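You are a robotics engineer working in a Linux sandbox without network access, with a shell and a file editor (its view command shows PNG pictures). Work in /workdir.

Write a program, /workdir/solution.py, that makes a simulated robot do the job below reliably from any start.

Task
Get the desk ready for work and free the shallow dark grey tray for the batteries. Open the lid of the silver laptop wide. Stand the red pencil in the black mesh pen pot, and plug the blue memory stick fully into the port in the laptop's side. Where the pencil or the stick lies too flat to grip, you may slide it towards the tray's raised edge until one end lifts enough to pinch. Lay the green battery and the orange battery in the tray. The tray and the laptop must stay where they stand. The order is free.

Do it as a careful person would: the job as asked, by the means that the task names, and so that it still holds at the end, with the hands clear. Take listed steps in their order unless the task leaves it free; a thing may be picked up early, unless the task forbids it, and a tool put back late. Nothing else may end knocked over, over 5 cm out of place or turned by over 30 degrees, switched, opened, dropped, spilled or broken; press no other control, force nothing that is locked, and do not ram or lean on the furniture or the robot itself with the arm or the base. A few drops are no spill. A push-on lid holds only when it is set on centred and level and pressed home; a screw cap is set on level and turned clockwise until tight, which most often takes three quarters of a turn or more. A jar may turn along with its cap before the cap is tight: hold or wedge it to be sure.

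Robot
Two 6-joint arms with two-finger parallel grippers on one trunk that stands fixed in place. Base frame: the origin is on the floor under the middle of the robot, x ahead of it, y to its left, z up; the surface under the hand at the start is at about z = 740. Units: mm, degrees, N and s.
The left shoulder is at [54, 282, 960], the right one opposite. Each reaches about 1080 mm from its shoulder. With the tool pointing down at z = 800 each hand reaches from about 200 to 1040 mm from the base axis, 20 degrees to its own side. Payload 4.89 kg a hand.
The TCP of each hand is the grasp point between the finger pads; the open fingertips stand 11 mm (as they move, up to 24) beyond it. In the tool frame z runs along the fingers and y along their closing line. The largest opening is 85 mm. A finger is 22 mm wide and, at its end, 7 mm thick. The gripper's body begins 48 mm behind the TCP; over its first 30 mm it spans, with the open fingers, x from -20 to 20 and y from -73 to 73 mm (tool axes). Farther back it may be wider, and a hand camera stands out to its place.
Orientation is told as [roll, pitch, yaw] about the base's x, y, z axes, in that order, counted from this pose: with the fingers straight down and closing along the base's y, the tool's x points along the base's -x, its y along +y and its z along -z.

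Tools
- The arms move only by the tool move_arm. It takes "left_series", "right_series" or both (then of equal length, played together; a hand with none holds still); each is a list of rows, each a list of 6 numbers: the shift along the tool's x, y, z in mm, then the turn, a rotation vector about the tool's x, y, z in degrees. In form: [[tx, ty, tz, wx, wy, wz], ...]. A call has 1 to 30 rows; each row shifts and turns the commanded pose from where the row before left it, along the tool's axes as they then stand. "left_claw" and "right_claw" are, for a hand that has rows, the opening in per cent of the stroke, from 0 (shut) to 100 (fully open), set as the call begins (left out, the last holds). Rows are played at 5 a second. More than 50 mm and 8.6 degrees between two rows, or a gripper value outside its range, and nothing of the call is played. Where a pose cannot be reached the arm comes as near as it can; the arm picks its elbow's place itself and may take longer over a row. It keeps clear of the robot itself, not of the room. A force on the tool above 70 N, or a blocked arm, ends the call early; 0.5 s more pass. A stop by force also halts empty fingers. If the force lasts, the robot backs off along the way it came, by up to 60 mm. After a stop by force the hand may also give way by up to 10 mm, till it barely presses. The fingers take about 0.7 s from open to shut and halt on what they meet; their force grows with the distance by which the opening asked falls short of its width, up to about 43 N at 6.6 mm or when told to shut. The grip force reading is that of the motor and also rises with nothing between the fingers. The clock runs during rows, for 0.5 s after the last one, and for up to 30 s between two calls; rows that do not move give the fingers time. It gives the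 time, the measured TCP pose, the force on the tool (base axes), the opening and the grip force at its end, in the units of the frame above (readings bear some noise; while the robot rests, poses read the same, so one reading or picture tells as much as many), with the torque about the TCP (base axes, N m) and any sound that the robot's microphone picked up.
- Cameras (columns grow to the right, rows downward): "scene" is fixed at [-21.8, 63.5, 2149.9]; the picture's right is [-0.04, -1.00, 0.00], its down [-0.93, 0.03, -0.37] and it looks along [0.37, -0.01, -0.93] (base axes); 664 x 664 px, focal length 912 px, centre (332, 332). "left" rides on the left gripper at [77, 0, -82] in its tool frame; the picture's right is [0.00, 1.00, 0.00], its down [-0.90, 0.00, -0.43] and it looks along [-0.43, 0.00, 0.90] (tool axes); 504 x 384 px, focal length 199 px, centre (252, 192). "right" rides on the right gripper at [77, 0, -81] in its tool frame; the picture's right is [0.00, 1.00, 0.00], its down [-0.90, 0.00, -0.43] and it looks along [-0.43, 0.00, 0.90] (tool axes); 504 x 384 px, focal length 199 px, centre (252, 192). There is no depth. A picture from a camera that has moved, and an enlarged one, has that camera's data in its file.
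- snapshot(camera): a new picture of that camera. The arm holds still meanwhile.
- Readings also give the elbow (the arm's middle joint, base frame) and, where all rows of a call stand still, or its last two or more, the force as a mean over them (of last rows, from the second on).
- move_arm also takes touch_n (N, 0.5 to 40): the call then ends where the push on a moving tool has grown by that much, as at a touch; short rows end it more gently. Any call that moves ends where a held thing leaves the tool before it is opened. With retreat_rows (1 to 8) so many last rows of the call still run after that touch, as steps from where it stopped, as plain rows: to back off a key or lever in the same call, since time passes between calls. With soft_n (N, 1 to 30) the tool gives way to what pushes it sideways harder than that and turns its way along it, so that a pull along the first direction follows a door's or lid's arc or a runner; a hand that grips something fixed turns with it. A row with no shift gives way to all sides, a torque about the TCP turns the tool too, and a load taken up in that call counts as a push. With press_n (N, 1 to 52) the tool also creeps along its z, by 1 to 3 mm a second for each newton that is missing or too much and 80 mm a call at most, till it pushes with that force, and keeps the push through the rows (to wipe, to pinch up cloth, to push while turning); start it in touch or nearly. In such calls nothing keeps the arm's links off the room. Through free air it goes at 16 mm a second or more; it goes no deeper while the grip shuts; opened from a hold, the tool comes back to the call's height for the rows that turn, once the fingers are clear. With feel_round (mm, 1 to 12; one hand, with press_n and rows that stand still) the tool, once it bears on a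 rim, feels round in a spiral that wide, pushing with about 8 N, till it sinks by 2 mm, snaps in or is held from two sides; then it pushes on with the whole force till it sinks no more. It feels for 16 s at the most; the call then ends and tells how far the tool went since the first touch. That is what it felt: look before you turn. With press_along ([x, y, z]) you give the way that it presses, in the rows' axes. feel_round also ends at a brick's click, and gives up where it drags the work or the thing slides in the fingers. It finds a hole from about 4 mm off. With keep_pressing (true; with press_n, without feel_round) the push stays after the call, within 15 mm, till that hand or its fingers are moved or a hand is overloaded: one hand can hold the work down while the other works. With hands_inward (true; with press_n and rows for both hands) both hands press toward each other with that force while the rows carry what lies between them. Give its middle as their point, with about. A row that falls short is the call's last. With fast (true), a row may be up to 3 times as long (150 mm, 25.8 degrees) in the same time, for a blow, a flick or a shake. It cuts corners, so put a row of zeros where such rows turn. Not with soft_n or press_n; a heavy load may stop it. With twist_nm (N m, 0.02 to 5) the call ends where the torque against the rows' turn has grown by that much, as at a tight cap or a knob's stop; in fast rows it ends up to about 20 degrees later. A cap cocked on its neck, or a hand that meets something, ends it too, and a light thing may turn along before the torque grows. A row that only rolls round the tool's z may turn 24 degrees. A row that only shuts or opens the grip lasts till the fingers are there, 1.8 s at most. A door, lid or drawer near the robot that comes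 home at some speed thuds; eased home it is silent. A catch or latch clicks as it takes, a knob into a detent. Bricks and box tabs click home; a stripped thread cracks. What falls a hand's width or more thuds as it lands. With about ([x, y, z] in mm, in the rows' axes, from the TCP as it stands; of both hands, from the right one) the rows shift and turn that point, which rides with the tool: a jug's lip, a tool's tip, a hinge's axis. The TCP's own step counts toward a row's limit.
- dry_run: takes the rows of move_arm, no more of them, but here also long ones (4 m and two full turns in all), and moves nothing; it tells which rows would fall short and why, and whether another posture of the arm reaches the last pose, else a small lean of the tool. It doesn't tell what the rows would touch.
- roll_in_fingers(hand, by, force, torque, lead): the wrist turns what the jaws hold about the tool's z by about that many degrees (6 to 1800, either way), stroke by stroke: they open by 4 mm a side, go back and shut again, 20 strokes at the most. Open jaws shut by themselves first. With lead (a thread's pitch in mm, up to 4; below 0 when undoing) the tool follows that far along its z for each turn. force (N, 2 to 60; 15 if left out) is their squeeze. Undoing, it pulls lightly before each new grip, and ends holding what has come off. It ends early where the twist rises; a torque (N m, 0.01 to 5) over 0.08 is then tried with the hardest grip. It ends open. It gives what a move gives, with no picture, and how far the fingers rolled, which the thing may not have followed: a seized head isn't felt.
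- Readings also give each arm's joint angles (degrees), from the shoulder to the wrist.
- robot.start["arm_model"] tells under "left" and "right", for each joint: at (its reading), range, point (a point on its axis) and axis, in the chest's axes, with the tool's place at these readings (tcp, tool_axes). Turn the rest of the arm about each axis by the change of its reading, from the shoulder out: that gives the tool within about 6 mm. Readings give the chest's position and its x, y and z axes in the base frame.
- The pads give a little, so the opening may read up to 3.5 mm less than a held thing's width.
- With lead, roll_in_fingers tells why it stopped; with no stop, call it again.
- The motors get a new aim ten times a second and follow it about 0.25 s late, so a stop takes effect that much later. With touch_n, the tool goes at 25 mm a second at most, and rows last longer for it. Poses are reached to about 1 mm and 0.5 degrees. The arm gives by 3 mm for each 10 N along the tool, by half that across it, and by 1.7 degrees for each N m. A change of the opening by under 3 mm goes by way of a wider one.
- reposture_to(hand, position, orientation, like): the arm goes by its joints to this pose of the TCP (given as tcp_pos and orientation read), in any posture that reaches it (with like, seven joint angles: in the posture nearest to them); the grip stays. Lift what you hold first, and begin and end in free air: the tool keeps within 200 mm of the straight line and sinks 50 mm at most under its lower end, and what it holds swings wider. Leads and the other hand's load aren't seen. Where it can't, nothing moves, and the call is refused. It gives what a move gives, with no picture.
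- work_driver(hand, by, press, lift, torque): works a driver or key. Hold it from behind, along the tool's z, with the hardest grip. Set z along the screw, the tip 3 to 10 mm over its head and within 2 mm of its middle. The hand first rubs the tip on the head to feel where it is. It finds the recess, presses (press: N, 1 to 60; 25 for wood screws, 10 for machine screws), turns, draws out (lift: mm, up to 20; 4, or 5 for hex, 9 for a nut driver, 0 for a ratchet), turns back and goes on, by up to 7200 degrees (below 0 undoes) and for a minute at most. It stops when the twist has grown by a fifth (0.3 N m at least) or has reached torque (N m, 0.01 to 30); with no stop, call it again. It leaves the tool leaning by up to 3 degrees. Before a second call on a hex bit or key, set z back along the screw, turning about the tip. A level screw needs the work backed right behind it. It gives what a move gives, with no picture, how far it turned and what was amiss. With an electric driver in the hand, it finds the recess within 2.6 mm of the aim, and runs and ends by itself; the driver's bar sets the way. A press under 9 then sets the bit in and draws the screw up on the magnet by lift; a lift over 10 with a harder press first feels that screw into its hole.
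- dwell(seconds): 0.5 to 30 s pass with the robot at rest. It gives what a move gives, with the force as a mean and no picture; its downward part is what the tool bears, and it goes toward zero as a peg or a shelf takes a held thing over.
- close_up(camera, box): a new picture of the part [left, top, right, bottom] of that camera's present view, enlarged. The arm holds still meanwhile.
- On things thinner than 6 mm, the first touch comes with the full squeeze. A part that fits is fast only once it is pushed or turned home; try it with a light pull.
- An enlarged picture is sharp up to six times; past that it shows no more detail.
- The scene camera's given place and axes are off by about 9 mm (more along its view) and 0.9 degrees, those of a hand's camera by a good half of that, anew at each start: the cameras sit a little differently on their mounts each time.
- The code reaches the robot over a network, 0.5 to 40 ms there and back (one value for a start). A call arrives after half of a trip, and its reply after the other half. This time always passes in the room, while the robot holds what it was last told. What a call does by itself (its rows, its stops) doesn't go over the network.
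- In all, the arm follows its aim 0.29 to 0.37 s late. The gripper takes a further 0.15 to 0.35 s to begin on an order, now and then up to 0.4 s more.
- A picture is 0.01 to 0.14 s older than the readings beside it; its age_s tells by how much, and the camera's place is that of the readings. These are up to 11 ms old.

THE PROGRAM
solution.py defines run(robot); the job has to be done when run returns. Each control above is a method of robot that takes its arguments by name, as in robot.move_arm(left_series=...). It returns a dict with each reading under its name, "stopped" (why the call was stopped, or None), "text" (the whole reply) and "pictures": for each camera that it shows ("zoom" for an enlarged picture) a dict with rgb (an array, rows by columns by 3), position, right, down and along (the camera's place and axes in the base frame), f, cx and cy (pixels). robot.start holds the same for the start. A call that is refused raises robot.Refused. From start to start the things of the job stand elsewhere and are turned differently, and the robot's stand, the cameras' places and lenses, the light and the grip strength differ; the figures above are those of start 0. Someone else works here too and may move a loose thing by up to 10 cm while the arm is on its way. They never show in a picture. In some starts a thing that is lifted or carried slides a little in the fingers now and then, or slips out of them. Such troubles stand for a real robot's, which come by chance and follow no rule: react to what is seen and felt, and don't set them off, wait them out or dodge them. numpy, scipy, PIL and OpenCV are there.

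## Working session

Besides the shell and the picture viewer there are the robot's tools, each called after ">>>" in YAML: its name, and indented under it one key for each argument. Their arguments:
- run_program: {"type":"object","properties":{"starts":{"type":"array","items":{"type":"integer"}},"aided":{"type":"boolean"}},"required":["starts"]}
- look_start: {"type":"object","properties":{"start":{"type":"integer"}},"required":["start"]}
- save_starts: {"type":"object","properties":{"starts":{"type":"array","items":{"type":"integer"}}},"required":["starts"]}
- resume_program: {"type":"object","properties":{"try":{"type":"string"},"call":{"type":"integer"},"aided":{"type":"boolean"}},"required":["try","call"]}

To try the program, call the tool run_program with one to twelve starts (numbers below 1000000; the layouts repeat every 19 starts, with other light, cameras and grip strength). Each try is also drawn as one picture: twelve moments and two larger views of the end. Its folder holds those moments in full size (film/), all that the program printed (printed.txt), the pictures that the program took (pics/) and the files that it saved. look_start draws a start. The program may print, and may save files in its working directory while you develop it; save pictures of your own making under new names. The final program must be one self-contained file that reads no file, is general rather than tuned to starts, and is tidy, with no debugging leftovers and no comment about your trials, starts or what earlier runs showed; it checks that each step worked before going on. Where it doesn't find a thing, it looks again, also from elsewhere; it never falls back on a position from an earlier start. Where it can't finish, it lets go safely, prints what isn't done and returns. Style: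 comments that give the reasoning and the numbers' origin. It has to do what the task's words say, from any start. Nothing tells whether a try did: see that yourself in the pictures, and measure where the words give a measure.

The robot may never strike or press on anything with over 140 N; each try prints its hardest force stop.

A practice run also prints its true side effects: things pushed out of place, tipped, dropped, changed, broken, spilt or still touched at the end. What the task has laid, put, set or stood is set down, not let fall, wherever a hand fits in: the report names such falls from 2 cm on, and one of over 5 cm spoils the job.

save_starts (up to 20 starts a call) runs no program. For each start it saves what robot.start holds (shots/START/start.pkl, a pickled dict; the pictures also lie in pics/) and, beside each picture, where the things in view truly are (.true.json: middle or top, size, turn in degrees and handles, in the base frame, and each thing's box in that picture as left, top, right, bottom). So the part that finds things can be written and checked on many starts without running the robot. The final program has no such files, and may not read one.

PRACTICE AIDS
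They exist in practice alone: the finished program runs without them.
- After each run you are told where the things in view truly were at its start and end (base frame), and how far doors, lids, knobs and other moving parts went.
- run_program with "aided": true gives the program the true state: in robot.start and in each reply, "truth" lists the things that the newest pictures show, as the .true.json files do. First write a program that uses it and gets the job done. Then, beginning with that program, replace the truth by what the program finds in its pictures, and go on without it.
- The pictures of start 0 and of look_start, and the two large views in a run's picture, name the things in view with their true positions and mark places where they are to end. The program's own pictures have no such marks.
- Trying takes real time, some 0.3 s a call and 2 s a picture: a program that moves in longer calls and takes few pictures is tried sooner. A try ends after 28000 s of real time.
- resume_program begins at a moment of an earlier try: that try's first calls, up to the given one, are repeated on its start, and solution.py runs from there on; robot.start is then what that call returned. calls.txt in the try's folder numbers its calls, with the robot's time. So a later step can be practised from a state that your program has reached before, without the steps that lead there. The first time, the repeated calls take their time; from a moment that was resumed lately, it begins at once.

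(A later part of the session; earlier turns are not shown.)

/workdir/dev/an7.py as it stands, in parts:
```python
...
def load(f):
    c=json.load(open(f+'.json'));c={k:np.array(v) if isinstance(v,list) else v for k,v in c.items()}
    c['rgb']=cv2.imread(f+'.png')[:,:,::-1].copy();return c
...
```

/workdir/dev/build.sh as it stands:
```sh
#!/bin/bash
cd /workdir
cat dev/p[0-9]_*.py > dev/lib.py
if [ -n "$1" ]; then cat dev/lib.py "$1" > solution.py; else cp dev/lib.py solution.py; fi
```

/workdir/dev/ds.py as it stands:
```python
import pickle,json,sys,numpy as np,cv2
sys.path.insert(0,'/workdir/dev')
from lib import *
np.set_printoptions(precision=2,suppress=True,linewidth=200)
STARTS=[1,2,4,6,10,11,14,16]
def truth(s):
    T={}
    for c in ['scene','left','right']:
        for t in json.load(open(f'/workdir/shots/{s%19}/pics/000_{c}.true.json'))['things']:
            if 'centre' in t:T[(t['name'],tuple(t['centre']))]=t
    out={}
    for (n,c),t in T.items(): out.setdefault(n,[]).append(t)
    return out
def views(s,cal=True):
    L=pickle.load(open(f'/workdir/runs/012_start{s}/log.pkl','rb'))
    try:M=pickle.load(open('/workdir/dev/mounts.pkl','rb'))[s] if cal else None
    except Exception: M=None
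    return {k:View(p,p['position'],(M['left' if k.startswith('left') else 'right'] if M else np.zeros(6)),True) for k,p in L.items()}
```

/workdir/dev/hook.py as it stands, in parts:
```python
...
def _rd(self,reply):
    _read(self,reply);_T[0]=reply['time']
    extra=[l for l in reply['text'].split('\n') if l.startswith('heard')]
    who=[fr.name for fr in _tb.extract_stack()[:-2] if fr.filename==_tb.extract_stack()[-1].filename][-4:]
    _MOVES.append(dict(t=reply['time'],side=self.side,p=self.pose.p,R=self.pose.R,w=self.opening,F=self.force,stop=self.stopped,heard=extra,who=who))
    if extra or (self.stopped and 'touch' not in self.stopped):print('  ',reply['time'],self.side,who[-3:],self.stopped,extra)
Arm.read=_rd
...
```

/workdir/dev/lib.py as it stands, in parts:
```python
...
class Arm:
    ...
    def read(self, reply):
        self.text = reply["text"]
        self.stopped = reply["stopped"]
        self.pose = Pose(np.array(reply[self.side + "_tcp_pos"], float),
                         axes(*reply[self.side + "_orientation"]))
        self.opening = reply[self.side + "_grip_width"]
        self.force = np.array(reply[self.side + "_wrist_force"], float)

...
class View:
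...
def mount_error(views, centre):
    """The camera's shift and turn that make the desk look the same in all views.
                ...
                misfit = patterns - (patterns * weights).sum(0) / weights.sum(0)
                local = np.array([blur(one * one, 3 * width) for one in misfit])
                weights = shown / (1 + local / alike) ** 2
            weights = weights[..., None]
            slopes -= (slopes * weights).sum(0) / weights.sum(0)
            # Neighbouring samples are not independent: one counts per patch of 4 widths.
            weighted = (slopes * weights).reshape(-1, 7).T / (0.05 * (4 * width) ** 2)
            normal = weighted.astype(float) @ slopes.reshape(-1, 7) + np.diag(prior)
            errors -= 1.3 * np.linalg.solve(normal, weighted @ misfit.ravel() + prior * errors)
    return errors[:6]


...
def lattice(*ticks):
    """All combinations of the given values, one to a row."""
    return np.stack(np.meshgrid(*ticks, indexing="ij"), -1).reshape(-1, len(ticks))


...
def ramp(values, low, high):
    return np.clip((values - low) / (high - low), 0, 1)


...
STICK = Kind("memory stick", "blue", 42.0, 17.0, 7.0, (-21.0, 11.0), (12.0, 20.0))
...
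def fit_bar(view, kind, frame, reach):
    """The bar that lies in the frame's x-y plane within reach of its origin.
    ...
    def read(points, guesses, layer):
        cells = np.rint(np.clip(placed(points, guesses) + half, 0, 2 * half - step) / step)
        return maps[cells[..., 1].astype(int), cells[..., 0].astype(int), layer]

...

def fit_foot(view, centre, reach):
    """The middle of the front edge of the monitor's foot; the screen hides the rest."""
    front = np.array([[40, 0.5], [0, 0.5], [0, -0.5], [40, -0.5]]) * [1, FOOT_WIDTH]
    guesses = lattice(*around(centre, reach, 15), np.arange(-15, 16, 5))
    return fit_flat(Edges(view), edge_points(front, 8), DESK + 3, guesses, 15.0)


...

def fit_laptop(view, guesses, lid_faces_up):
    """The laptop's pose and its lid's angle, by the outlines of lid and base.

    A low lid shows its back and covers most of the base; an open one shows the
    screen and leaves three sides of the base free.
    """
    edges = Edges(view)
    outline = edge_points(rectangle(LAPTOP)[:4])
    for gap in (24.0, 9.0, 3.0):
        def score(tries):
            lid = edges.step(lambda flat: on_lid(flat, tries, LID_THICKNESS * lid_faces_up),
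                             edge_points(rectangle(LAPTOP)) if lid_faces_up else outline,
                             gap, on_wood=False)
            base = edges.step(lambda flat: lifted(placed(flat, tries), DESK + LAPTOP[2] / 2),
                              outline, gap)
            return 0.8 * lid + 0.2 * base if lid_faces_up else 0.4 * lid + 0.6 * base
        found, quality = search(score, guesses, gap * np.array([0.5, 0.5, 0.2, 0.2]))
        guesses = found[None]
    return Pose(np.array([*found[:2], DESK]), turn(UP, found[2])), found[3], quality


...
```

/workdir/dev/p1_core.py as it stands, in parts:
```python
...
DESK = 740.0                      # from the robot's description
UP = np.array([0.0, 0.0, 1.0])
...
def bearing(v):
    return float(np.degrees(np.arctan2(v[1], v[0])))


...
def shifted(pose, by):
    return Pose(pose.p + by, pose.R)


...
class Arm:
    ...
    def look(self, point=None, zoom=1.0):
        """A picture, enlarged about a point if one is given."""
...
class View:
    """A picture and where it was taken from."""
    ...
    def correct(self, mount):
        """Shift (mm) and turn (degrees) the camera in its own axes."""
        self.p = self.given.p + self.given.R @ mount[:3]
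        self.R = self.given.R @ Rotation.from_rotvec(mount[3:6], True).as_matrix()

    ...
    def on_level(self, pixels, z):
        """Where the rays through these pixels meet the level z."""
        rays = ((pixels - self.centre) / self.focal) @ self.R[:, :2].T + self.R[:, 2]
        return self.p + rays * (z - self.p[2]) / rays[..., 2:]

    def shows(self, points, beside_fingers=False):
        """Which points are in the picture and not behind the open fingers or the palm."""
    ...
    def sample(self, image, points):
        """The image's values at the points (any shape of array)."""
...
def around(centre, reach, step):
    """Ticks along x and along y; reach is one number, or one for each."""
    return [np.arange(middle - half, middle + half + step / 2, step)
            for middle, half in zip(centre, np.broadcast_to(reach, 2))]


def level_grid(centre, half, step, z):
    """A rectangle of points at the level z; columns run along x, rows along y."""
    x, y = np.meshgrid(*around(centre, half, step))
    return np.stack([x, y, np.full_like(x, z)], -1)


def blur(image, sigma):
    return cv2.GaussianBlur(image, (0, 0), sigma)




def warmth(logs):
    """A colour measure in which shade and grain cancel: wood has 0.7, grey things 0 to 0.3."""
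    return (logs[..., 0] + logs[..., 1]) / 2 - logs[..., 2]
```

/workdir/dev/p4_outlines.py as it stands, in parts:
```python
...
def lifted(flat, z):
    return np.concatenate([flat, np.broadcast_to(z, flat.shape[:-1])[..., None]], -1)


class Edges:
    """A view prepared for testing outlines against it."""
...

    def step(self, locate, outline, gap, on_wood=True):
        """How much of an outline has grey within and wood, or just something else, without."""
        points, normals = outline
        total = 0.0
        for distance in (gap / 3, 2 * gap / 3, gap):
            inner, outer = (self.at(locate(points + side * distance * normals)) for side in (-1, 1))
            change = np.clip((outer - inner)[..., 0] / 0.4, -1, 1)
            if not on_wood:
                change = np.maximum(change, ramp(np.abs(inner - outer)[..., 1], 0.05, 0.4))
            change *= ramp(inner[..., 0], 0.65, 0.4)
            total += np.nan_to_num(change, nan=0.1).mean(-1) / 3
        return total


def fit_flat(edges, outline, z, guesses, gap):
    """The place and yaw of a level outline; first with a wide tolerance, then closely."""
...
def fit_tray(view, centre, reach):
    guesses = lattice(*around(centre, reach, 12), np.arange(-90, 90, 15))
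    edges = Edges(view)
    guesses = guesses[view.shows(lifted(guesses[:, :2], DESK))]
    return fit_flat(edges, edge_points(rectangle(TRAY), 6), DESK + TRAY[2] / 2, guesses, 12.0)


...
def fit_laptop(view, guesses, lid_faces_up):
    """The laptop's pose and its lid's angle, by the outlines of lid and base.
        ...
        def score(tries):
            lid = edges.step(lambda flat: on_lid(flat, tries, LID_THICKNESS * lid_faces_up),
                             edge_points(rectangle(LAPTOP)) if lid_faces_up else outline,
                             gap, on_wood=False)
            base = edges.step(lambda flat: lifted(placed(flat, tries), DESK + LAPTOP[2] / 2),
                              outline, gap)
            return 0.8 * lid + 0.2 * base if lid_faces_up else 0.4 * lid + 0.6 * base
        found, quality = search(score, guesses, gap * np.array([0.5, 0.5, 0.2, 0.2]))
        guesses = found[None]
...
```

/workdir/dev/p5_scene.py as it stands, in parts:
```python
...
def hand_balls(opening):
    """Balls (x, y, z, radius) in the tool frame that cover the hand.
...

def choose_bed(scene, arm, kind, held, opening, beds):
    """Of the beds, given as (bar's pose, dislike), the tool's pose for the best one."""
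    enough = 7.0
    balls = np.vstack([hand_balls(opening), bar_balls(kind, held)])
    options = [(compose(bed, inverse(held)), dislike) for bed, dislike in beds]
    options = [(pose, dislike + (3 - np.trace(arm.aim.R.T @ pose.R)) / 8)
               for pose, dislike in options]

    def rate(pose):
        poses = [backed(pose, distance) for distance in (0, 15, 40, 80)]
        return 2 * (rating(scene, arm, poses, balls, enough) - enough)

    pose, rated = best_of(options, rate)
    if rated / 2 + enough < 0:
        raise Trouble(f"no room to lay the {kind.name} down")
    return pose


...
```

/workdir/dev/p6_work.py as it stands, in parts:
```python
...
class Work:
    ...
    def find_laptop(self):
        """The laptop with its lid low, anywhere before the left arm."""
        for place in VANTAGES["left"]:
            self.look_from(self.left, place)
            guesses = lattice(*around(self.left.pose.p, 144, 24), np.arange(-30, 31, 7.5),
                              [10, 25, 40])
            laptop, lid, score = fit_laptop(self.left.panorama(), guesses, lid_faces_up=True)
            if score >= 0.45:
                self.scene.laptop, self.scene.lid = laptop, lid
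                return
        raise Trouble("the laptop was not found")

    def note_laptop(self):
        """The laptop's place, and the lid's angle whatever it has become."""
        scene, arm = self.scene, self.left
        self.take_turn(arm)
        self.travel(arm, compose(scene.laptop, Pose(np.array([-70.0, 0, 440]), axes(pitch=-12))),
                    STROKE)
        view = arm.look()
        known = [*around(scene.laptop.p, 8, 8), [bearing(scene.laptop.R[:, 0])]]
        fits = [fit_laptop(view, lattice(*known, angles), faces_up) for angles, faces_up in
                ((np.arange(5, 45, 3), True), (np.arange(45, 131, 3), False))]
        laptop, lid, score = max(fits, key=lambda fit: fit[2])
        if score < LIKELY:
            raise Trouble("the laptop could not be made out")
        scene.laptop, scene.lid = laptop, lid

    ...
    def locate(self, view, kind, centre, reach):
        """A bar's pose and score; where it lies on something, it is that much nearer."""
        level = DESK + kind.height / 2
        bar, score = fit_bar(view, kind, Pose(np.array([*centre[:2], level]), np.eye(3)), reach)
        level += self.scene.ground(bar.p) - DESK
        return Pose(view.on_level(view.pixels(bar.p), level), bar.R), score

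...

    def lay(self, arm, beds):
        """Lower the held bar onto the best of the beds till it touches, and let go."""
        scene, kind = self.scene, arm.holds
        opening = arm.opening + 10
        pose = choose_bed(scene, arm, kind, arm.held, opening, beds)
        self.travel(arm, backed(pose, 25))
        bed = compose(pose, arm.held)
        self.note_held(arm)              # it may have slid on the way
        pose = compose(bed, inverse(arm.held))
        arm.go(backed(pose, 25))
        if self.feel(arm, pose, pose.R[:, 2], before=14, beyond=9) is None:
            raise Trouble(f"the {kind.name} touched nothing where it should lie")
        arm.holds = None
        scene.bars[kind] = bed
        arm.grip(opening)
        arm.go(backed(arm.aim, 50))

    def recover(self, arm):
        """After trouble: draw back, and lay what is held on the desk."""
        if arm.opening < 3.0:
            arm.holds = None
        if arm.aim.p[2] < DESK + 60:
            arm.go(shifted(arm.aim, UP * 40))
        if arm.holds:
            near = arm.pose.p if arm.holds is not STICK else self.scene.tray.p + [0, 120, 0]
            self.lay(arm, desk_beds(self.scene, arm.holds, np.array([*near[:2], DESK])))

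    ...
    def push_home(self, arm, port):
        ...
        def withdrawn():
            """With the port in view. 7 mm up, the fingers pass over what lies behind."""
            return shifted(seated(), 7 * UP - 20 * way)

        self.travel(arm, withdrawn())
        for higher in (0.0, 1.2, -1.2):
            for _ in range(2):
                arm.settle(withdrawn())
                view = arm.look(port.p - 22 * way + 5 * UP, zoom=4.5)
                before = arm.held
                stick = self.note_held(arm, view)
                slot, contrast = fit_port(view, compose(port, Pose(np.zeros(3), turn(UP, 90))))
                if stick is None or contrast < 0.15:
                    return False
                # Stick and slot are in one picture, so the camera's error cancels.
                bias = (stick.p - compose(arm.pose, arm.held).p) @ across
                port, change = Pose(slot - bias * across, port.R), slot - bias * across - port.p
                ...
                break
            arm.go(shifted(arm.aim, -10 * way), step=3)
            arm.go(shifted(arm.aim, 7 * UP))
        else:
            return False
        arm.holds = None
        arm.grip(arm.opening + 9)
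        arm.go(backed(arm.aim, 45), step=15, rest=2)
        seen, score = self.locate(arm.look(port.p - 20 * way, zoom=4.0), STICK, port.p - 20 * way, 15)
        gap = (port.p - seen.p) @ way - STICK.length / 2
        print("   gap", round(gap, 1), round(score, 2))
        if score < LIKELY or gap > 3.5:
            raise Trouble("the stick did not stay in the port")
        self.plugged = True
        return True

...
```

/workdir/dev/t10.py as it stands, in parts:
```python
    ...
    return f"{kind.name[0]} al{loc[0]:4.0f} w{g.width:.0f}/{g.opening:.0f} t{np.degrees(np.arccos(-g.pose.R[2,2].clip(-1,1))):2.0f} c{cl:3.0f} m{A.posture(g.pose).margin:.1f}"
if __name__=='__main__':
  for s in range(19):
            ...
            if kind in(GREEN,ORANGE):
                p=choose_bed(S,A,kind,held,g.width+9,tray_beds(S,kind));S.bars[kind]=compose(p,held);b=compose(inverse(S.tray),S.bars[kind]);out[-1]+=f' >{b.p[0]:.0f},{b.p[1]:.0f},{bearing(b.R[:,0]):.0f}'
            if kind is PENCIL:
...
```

>>> run_program:
  starts: [0]

```text
start 0: the program crashed; ended at 220 s after 84 calls; force stops 0; side effects: none; picture: runs/013_start0/film.png
truly, at the start (base frame, mm): laptop lid middle [490.0, 255.0, 805.0], turned to 24.4 degrees (shut 0.0, open 130.0); pencil middle [391.0, -28.0, 744.0], turned 2.0 degrees; pen pot middle [571.0, -223.0, 789.0], turned 98.0 degrees; memory stick middle [440.0, -121.0, 747.0], turned 90.0 degrees; laptop middle [478.0, 254.0, 746.0], turned 8.0 degrees; rechargeable battery middle [329.0, -323.0, 747.0], turned -123.0 degrees; battery tray top [440.0, -100.0, 744.0], turned -90.0 degrees; rechargeable battery middle [342.0, -167.0, 747.0], turned 154.0 degrees; curved monitor middle [765.0, -121.0, 1043.0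], turned to 0.0 degrees (shut -3.0, open 14.0); monitor stand middle [783.0, -118.0, 925.0], turned -89.0 degrees; laptop trackpad middle [412.0, 250.0, 751.0], slid to -0.0 (shut 0.0, open 1.0); battery tray middle [440.0, -100.0, 744.0], turned -90.0 degrees
truly, at the end (base frame, mm): laptop lid middle [648.0, 266.0, 863.0], turned to 112.6 degrees (shut 0.0, open 130.0); pencil middle [391.0, -28.0, 744.0], turned 2.0 degrees; pen pot middle [571.0, -223.0, 789.0], turned 98.0 degrees; memory stick middle [505.0, 456.0, 746.0], turned -5.0 degrees; laptop middle [478.0, 254.0, 746.0], turned 5.0 degrees; rechargeable battery middle [329.0, -323.0, 747.0], turned -123.0 degrees; battery tray top [440.0, -100.0, 744.0], turned -90.0 degrees; rechargeable battery middle [342.0, -167.0, 747.0], turned 154.0 degrees; battery tray middle [440.0, -100.0, 744.0], turned -90.0 degrees; left mouse button middle [479.0, -602.0, 768.0], slid to -0.0 (shut 0.0, open 1.0); computer mouse middle [452.0, -616.0, 760.0], turned -89.0 degrees; mouse wheel middle [484.0, -616.0, 763.0], turned to -0.0 degrees (shut 0.0, open 360.0); right mouse button middle [479.0, -632.0, 767.0], slid to -0.0 (shut 0.0, open 1.0); mouse pad middle [520.0, -654.0, 741.0], turned -93.0 degrees
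truly, parts that move: laptop lid turns from 0 (shut) to 130 (open) degrees: 24.4 at the start, 24.4 to 112.6 on the way, 112.6 at the end; curved monitor turns from -3 (shut) to 14 (open) degrees: 0 at the start, 0 to 0 on the way, 0 at the end; laptop trackpad slides from 0 (shut) to 1 (open) mm: -0 at the start, -0 to -0 on the way, -0 at the end; laptop enter key slides from 0 (shut) to 1 (open) mm: -0 at the start, -0 to -0 on the way, -0 at the end; interface line knob turns from 0 (shut) to 270 (open) degrees: 100 at the start, 100 to 100 on the way, 100 at the end; interface output knob turns from 0 (shut) to 270 (open) degrees: 170 at the start, 170 to 170 on the way, 170 at the end; interface gain knob turns from 0 (shut) to 270 (open) degrees: 0 at the start, 0 to 0 on the way, 0 at the end; laptop space bar slides from 0 (shut) to 1 (open) mm: -0 at the start, -0 to -0 on the way, -0 at the end
Trying to open the laptop's lid: the lid stands at -2 degrees.
Trying to open the laptop's lid: the right arm could not reach a pose.
   159.6 left ['plug_in', 'pick', 'feel'] stopped in row 9 (left hand): the force on the tool changed by as much as was asked; the commanded pose now lies on the row's line, as far along as the tool got []
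   port [-0.1  0.3  0. ] bias -0.4 slid [-2.9  0.   0. ] c 1.49
   195.2 left ['run', 'plug_in', 'push_home'] stopped in row 19 (left hand): the force on the tool changed by as much as was asked; the commanded pose now lies on the row's line, as far along as the tool got ['heard: snap']
   push 0.0 [ 1.5 -0.6  0.9] True
   gap -2.1 0.91
time 220.4
Traceback (most recent call last):
  File "solution.py", line 1441, in run
    try:_run(robot)
        ~~~~^^^^^^^
  File "solution.py", line 1402, in run
    work.jobs[name][0]()
    ~~~~~~~~~~~~~~~~~~^^
  File "solution.py", line 992, in <lambda>
    (lambda: self.lay_in_tray(GREEN), lambda: self.scene.lies_in_tray(GREEN)),
             ~~~~~~~~~~~~~~~~^^^^^^^
  File "solution.py", line 1280, in lay_in_tray
    self.pick(self.right, kind)
    ~~~~~~~~~^^^^^^^^^^^^^^^^^^
  File "solution.py", line 1188, in pick
    self.look_closely(arm, kind)
    ~~~~~~~~~~~~~~~~~^^^^^^^^^^^
  File "solution.py", line 1150, in look_closely
    self.note_tray(view)
    ~~~~~~~~~~~~~~^^^^^^
  File "solution.py", line 1094, in note_tray
    tray, score = fit_tray(view, self.scene.tray.p, 24)
                  ~~~~~~~~^^^^^^^^^^^^^^^^^^^^^^^^^^^^^
  File "solution.py", line 1419, in g
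    r=f(view,*a,**k)
  File "solution.py", line 562, in fit_tray
    return fit_flat(edges, edge_points(rectangle(TRAY), 6), DESK + TRAY[2] / 2, guesses, 12.0)
  File "solution.py", line 553, in fit_flat
    found, quality = search(score, guesses, tolerance * np.array([0.5, 0.5, 0.3]))
                     ~~~~~~^^^^^^^^^^^^^^^^^^^^^^^^^^^^^^^^^^^^^^^^^^^^^^^^^^^^^^^
  File "solution.py", line 381, in search
    found = found[(np.abs(found - found[0]) <= spread).all(1)].mean(0)
                                  ~~~~~^^^
IndexError: index 0 is out of bounds for axis 0 with size 0
```

```bash
cd /workdir/dev && wc -l p[0-9]_*.py && cat > rl.py <<'E'
from ds import *
import glob
def loadrun(name):
    d=glob.glob(f'/workdir/runs/{name}*')[0];L=pickle.load(open(d+'/log.pkl','rb'))
    def view(i):
        m=L['views'][i];rgb=cv2.imdecode(np.frombuffer(m['png'],'u1'),1)
        R=m['given'][1];v=View(dict(rgb=rgb,f=m['f'],cx=m['c'][0]+.5,cy=m['c'][1]+.5,right=R[:,0],down=R[:,1],along=R[:,2]),m['given'][0],np.zeros(6),True);v.p,v.R=m['p'],m['R'];return v
    return L,view
def show(ims,cols,out='/workdir/pics/a.png',labels=None):
    h=max(i.shape[0] for i in ims);w=max(i.shape[1] for i in ims);M=np.zeros((h*((len(ims)+cols-1)//cols),w*cols,3),'u1')
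    for k,i in enumerate(ims):
        i=np.ascontiguousarray(i.clip(0,255).astype('u1'))
        if labels:cv2.putText(i,str(labels[k]),(4,14),0,.45,(255,255,0),1)
        M[k//cols*h:k//cols*h+i.shape[0],k%cols*w:k%cols*w+i.shape[1]]=i
    cv2.imwrite(out,M[...,::-1])
def brief(e):
    r=e['res'];f=e['f']
    if f=='fit_bar':return f"{e['args'][0][0][:6]} {r[0][0].round(1)} {bearing(r[0][1][:,0]):.0f} q{r[1]:.2f}"
    if f in('fit_tray','fit_pot','fit_foot'):return f"{f[4:]} {r[0][0][:2].round(1)} {bearing(r[0][1][:,0]):.1f} q{r[1]:.2f}"
    if f=='fit_laptop':return f"laptop {r[0][0][:2].round(1)} {bearing(r[0][1][:,0]):.1f} lid{r[1]:.1f} q{r[2]:.2f}"
    return f"{f} {r}"
if __name__=='__main__':
    L,view=loadrun(sys.argv[1]);last=None
    for e in L['log']:
        if e['views']!=last:print(f"\n[{e['views'][0]}] t{e['t']:.0f} {e['who'][-2]}.{e['who'][-1]}:",end='')
        last=e['views'];print(' ',brief(e),end=';')
    print()
    if len(sys.argv)>2:
        ids=[int(a) for a in sys.argv[3:]];show([view(i).rgb for i in ids],int(sys.argv[2]),labels=ids)
E
python rl.py 013_start0 3 15 16 19 20 21 22
```

```text
  308 p1_core.py
   60 p2_calib.py
  122 p3_bars.py
  169 p4_outlines.py
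  299 p5_scene.py
  452 p6_work.py
 1410 total

[0] t4 run.get_bearings:  tray [442.7 -94.4] -0.1 q0.93;
[1] t29 run.get_bearings:  mount_error [ 3.33  1.18 -5.55 -0.11  0.82 -0.13];
[7] t40 get_bearings.find_laptop:  laptop [478.9 253.7] 4.2 lid24.5 q0.55;
[8] t63 run.get_bearings:  mount_error [ -2.08  11.34 -31.94   0.05  -0.61   0.49];
[14] t73 get_bearings.note_tray:  tray [444.9 -92.9] -0.6 q0.64;  foot [ 679.  -138.2] 0.4 q0.44;
[15] t109 open_lid.note_laptop:  laptop [477.7 252.4] 3.5 lid-2.3 q0.59;  laptop [477.3 250.2] 3.7 lid116.0 q0.47;
[16] t130 survey.note_pot:  pot [ 581.7 -228. ] 0.0 q0.69;  green  [ 324.9 -330.6  747. ] -35 q0.70;  orange [ 340.1 -165.7  747. ] -117 q0.76;  pencil [388.7 -22.4 743.8] -178 q0.80;  memory [ 441.8 -119.9  743.5] 95 q0.59;
[17] t147 look_closely.note_tray:  tray [440.1 -99. ] 0.2 q0.72;  green  [ 294.7 -275.7  747. ] 0 q0.00;  orange [ 341.5 -166.6  747. ] -118 q0.71;  pencil [390.3 -27.1 743.8] -177 q0.77;  memory [ 439.3 -119.8  743.5] 92 q0.85;  memory [ 439.5 -119.6  743.5] 92 q0.85;
[18] t155 pick.locate:  memory [ 440.  -116.8  743.5] 91 q0.86;
[19] t183 push_home.note_held:  memory [503.5 471.3 753.5] -86 q0.90;  fit_port (array([506.26, 433.02, 746.2 ]), 1.4946954250335693);
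[20] t199 push_home.locate:  memory [504.3 451.8 743.5] -87 q0.91;
[21] t209 survey.note_pot:  pot [ 581.5 -227.9] 0.0 q0.68;  green  [ 325.2 -330.6  747. ] -36 q0.71;  orange [ 340.3 -165.9  747. ] -116 q0.77;  pencil [389.2 -22.3 743.8] -178 q0.80;Traceback (most recent call last):
  File "/workdir/dev/rl.py", line 29, in <module>
    ids=[int(a) for a in sys.argv[3:]];show([view(i).rgb for i in ids],int(sys.argv[2]),labels=ids)
                                             ~~~~^^^
  File "/workdir/dev/rl.py", line 6, in view
    m=L['views'][i];rgb=cv2.imdecode(np.frombuffer(m['png'],'u1'),1)
      ~~~~~~~~~~^^^
KeyError: 22
```

View /workdir/pics/a.png

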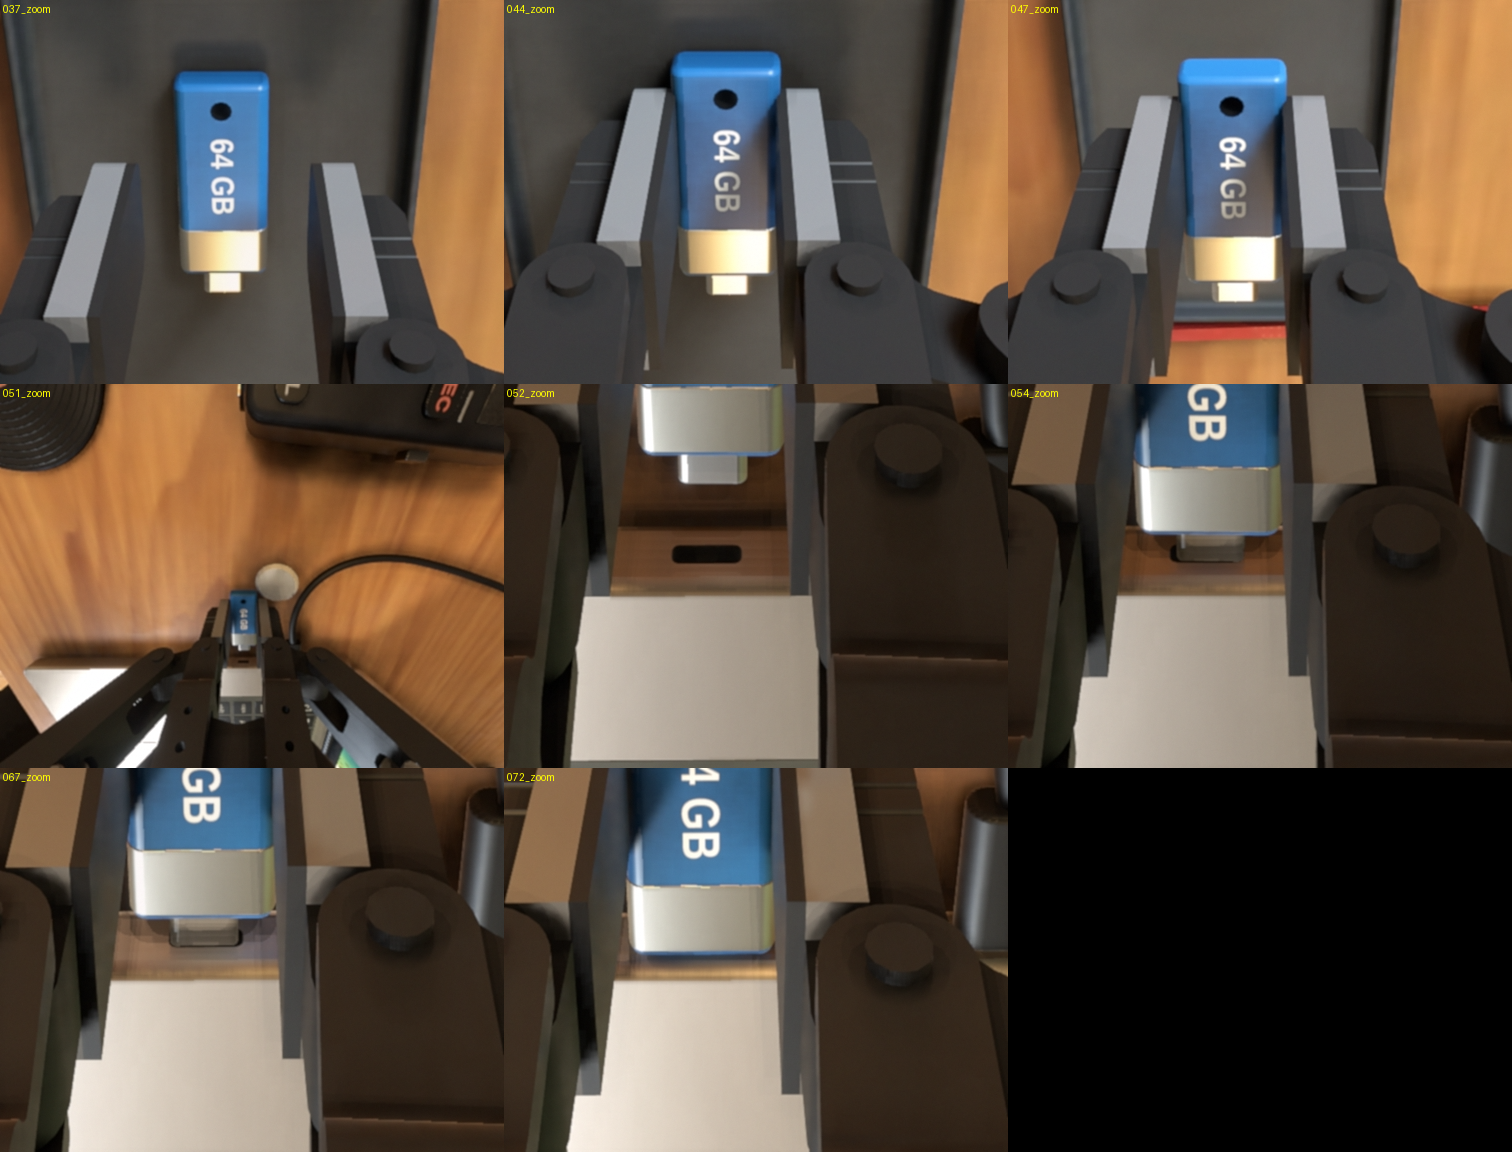

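```bash
cd /workdir/dev && python rl.py 013_start0 3 8 9 10 11 12 13 15 19 20 >/dev/null; cat > t12.py <<'E'
from rl import *
import lib
L,view=loadrun('013_start0')
src=open('p2_calib.py').read().replace("prior * errors)\n","prior * errors);print(size,errors,(weights.sum()/shown.sum()).round(2),shown.mean().round(2))\n")
exec(src,lib.__dict__)
for e in L['log']:
    if e['f']=='mount_error': lib.mount_error([view(i) for i in e['views']],*e['args']);print()
E
python t12.py
```

```text
6 [ 2.45 -0.3  -2.27 -0.04  0.83 -0.41 -0.34] 0.38 0.33
6 [ 3.68  0.63 -4.63 -0.09  0.8  -0.25 -0.12] 0.7 0.33
6 [ 3.82  0.37 -4.49 -0.12  0.67 -0.01 -0.15] 0.74 0.33
6 [ 3.85  0.46 -4.53 -0.11  0.69 -0.02 -0.15] 0.74 0.33
3 [ 3.37  0.78 -4.94 -0.13  0.81 -0.1   0.47] 0.74 0.48
3 [ 3.41  0.79 -4.79 -0.11  0.8  -0.12  0.34] 0.74 0.48
3 [ 3.39  0.86 -4.97 -0.11  0.81 -0.13  0.54] 0.74 0.48
3 [ 3.4   0.89 -4.98 -0.11  0.8  -0.13  0.56] 0.74 0.48
1.5 [ 3.31  1.   -5.2  -0.12  0.82 -0.13  0.82] 0.53 0.57
1.5 [ 3.33  1.03 -5.24 -0.11  0.82 -0.13  0.88] 0.53 0.57
1.5 [ 3.32  1.08 -5.36 -0.11  0.82 -0.13  1.  ] 0.53 0.57
1.5 [ 3.32  1.13 -5.45 -0.11  0.82 -0.13  1.11] 0.53 0.57
1.5 [ 3.33  1.18 -5.55 -0.11  0.82 -0.13  1.21] 0.53 0.57

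6 [-2.46  4.8  -3.14  0.76 -0.49  0.37  0.58] 0.48 0.32
6 [-1.31  4.41 -3.22  0.71 -0.68  0.31  0.76] 0.69 0.34
6 [-1.33  4.71 -2.99  0.75 -0.67  0.3   0.78] 0.69 0.34
6 [-1.23  4.94 -2.79  0.78 -0.69  0.31  0.82] 0.68 0.34
3 [ -1.02   7.09 -13.65   0.49  -0.71   0.29  10.04] 0.55 0.48
3 [ -1.     7.8  -16.68   0.42  -0.75   0.4   12.63] 0.65 0.49
3 [ -0.96   8.06 -17.55   0.4   -0.79   0.51  13.42] 0.67 0.49
3 [ -0.85   8.19 -17.84   0.4   -0.83   0.58  13.7 ] 0.68 0.49
1.5 [ -1.34   9.65 -24.96   0.21  -0.74   0.58  20.11] 0.34 0.58
1.5 [ -1.79  10.72 -29.89   0.08  -0.67   0.57  24.59] 0.44 0.58
1.5 [ -1.99  11.13 -31.51   0.05  -0.64   0.54  26.09] 0.53 0.59
1.5 [ -2.04  11.25 -31.76   0.05  -0.62   0.51  26.36] 0.56 0.59
1.5 [ -2.08  11.34 -31.94   0.05  -0.61   0.49  26.56] 0.56 0.59
```

View /workdir/pics/a.png

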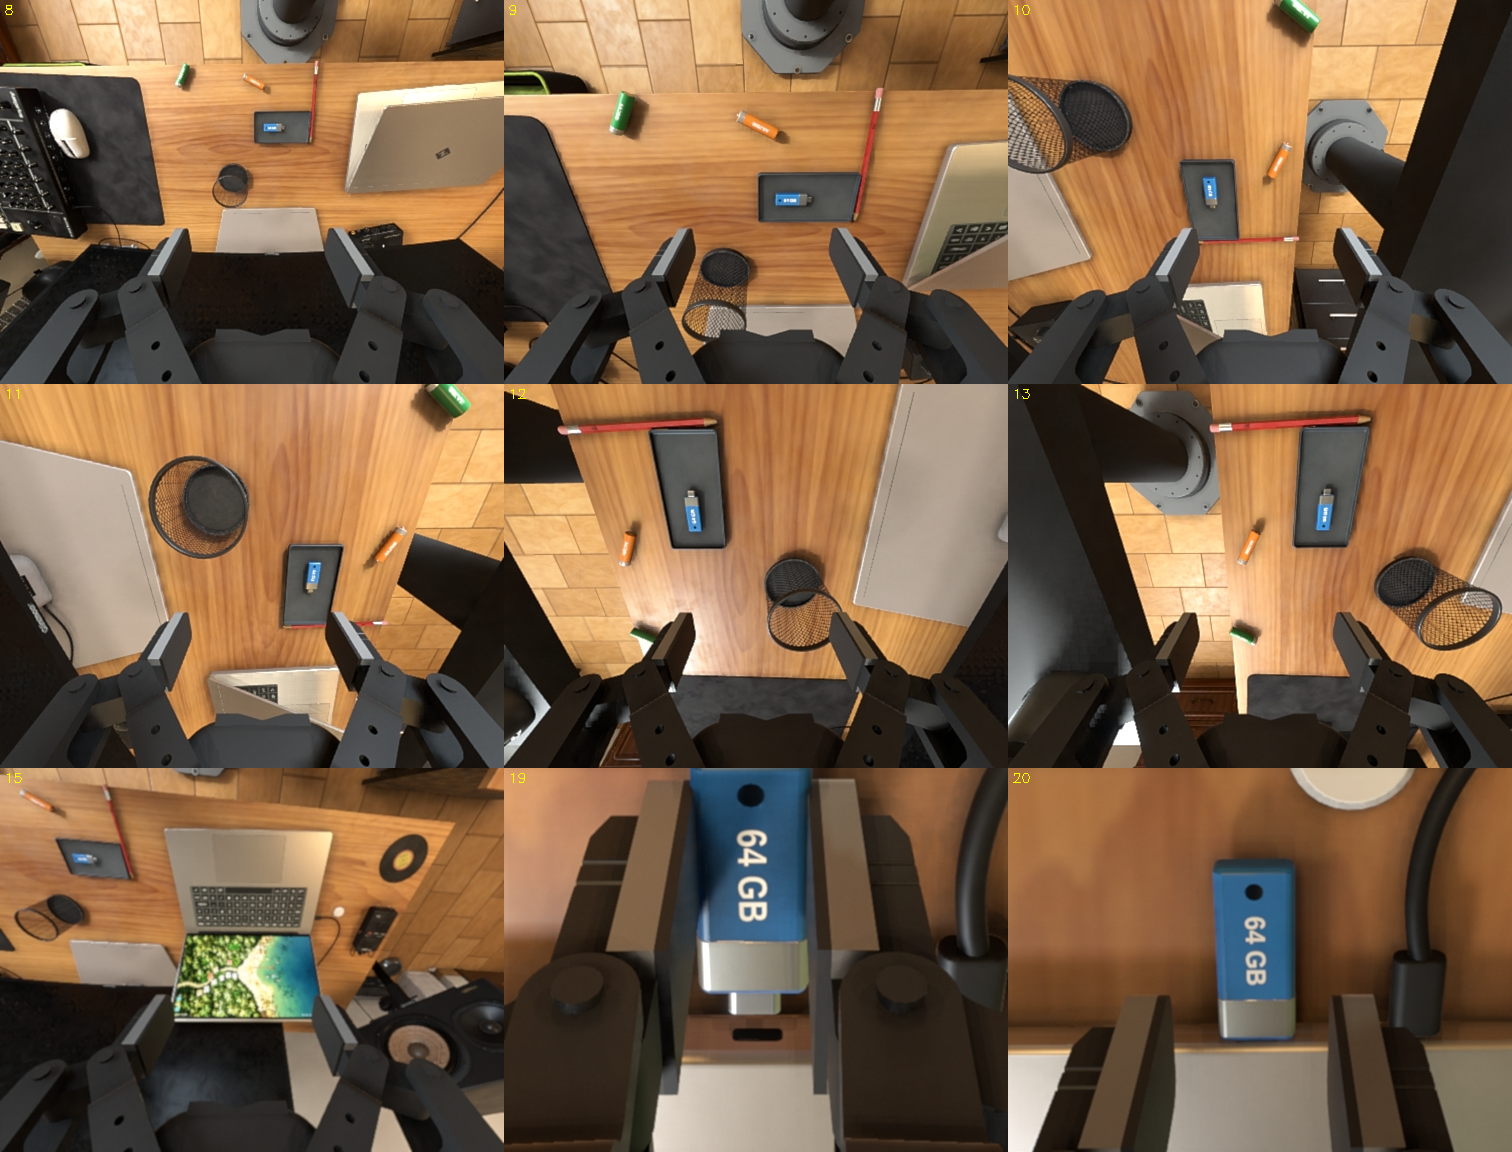

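```bash
cd /workdir/dev && cat > p2_calib.py <<'E'


def grain(view, brightness, grid, width):
    """The desk's pattern, seen from above, with the light and the contrast evened out."""
    flat = view.sample(brightness, grid)
    band = blur(flat, width) - blur(flat, 3.5 * width)
    return band / np.sqrt(blur(band * band, 5 * width) + 1e-4)


def grain_slopes(view, pattern, grid, step, errors):
    """How that pattern changes with each of the camera's six errors."""
    sparse = cv2.resize(grid, (24, 24))
    along_y, along_x = np.gradient(pattern, step)
    slopes = []
    for nudge in 0.01 * np.eye(6):
        view.correct(errors + nudge)
        pixels = view.pixels(sparse)
        view.correct(errors)
        flow = (view.on_level(pixels, DESK) - sparse) / 0.01
        flow = cv2.resize(flow.astype(np.float32), pattern.shape)
        slopes.append(along_x * flow[..., 0] + along_y * flow[..., 1])
    return np.stack(slopes, -1)


def mount_error(views, centre):
    """The camera's shift and turn that make the bare desk look the same in all views.

    Gauss-Newton from coarse to fine. Whatever stands above the desk, or
    glares, differs from view to view and so loses its weight. The priors are
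    the described errors: about 5 mm and half a degree.
    """
    errors = np.zeros(6)
    prior = 1 / np.array([4, 4, 4, 0.5, 0.5, 0.5]) ** 2
    brightness = [np.log(view.rgb[..., 1] + 15) for view in views]
    wood = [(warmth(np.log(blur(view.rgb, 1.0) + 8)) > 0.4).astype(np.float32) for view in views]
    for size, rounds, alike in ((6, 5, 0.15), (3, 4, 0.15), (1.5, 4, 0.05)):
        step = max(1.0, size / 2)
        width = size / step
        grid = level_grid(centre, 170, step, DESK)
        for _ in range(rounds):
            for view in views:
                view.correct(errors)
            patterns = np.array([grain(view, image, grid, width)
                                 for view, image in zip(views, brightness)])
            slopes = np.array([grain_slopes(view, pattern, grid, step, errors)
                               for view, pattern in zip(views, patterns)])
            shown = np.array([blur(view.shows(grid) * view.sample(image, grid), 3 * width)
                              for view, image in zip(views, wood)])
            weights = shown = np.clip(10 * shown - 9, 1e-6, 1)
            for _ in range(3):
                misfit = patterns - (patterns * weights).sum(0) / weights.sum(0)
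                local = np.array([blur(one * one, 3 * width) for one in misfit])
                weights = shown / (1 + local / alike) ** 2
            weights = weights[..., None]
            slopes -= (slopes * weights).sum(0) / weights.sum(0)
            # Neighbouring samples are not independent: one counts per patch of 4 widths.
            weighted = (slopes * weights).reshape(-1, 6).T.astype(float) / (0.05 * (4 * width) ** 2)
            normal = weighted @ slopes.reshape(-1, 6) + np.diag(prior)
            errors -= 1.2 * np.linalg.solve(normal, weighted @ misfit.ravel() + prior * errors)
    return errors
E
python - <<'E'
s=open('p4_outlines.py').read()
s=s.replace('''            if not on_wood:
                change = np.maximum(change, ramp(np.abs(inner - outer)[..., 1], 0.05, 0.4))
            change *= ramp(inner[..., 0], 0.65, 0.4)
''','''            if not on_wood:
                change = np.maximum(change, ramp(np.abs(inner - outer)[..., 1], 0.05, 0.4))
            if grey:
                change *= ramp(inner[..., 0], 0.65, 0.4)
''')
s=s.replace("def step(self, locate, outline, gap, on_wood=True):","def step(self, locate, outline, gap, on_wood=True, grey=True):")
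s=s.replace('''    guesses = lattice(*around(centre, reach, 12), np.arange(-90, 90, 15))
    edges = Edges(view)
    guesses = guesses[view.shows(lifted(guesses[:, :2], DESK))]
    return fit_flat(edges, edge''','''    guesses = lattice(*around(centre, reach, 12), np.arange(-90, 90, 15))
    return fit_flat(Edges(view), edge''')
s=s.replace('''                             gap, on_wood=False)
            base =''','''                             gap, on_wood=False, grey=lid_faces_up)
            base =''')
s=s.replace('''            return 0.8 * lid + 0.2 * base if lid_faces_up else 0.4 * lid + 0.6 * base
''','''            both = 0.8 * lid + 0.2 * base if lid_faces_up else 0.5 * lid + 0.5 * base
            return both * (tries[:, 3] > 12)     # lower still, it would just trace the base
''')
open('p4_outlines.py','w').write(s)
s=open('p6_work.py').read()
s=s.replace("[10, 25, 40])","[16, 26, 36])").replace("np.arange(5, 45, 3)","np.arange(14, 45, 3)")
s=s.replace("view = arm.look(port.p - 22 * way + 5 * UP, zoom=4.5)","view = arm.look(port.p - 34 * way + 5 * UP, zoom=4.0)")
s=s.replace('''        seen, score = self.locate(arm.look(port.p - 20 * way, zoom=4.0), STICK, port.p - 20 * way, 15)
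        gap = (port.p - seen.p) @ way - STICK.length / 2
''','''        home = shifted(port, -way * STICK.length / 2)
        seen, score = fit_bar(arm.look(home.p, zoom=4.0), STICK, home, 15)
        gap = (home.p - seen.p) @ way
''')
s=s.replace("def lay(self, arm, beds):","def lay(self, arm, beds, room=7.0):").replace("arm.held, opening, beds)","arm.held, opening, beds, room)")
s=s.replace("np.array([*near[:2], DESK])))","np.array([*near[:2], DESK])), 45.0)")
open('p6_work.py','w').write(s)
s=open('p5_scene.py').read()
s=s.replace("def choose_bed(scene, arm, kind, held, opening, beds):","def choose_bed(scene, arm, kind, held, opening, beds, enough):").replace('''    enough = 7.0
    balls = np.vstack([hand_balls(opening), bar''','''    balls = np.vstack([hand_balls(opening), bar''')
open('p5_scene.py','w').write(s)
s=open('hook.py').read()
s=s.replace("'touch' not in self.stopped","'as much as was asked' not in self.stopped").replace("who[-3:],self.stopped,extra","who[-2:],'' if 'as much as was asked' in (self.stopped or '') else self.stopped,extra")
open('hook.py','w').write(s)
E
sed -i 's/tray_beds(S,kind))/tray_beds(S,kind),7)/' t10.py
./build.sh dev/hook.py; cat > t12.py <<'E'
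from rl import *
L,view=loadrun('013_start0')
for e in L['log']:
    if e['f']=='mount_error': print(mount_error([view(i) for i in e['views']],*e['args']))
    if e['f']=='fit_laptop': print(brief(dict(e,res=fit_laptop(view(e['views'][0]),*e['args'],**e['kw']))))
E
python t12.py
```

```text
[ 3.56  0.79 -4.35 -0.09  0.76 -0.05]
laptop [479.  253.7] 4.2 lid24.5 q0.55
[ 1.62  5.45 -2.88  0.82 -1.2   0.6 ]
laptop [466.9 256.3] 3.3 lid12.1 q0.33
laptop [476.4 254. ] 3.9 lid132.5 q0.48
```

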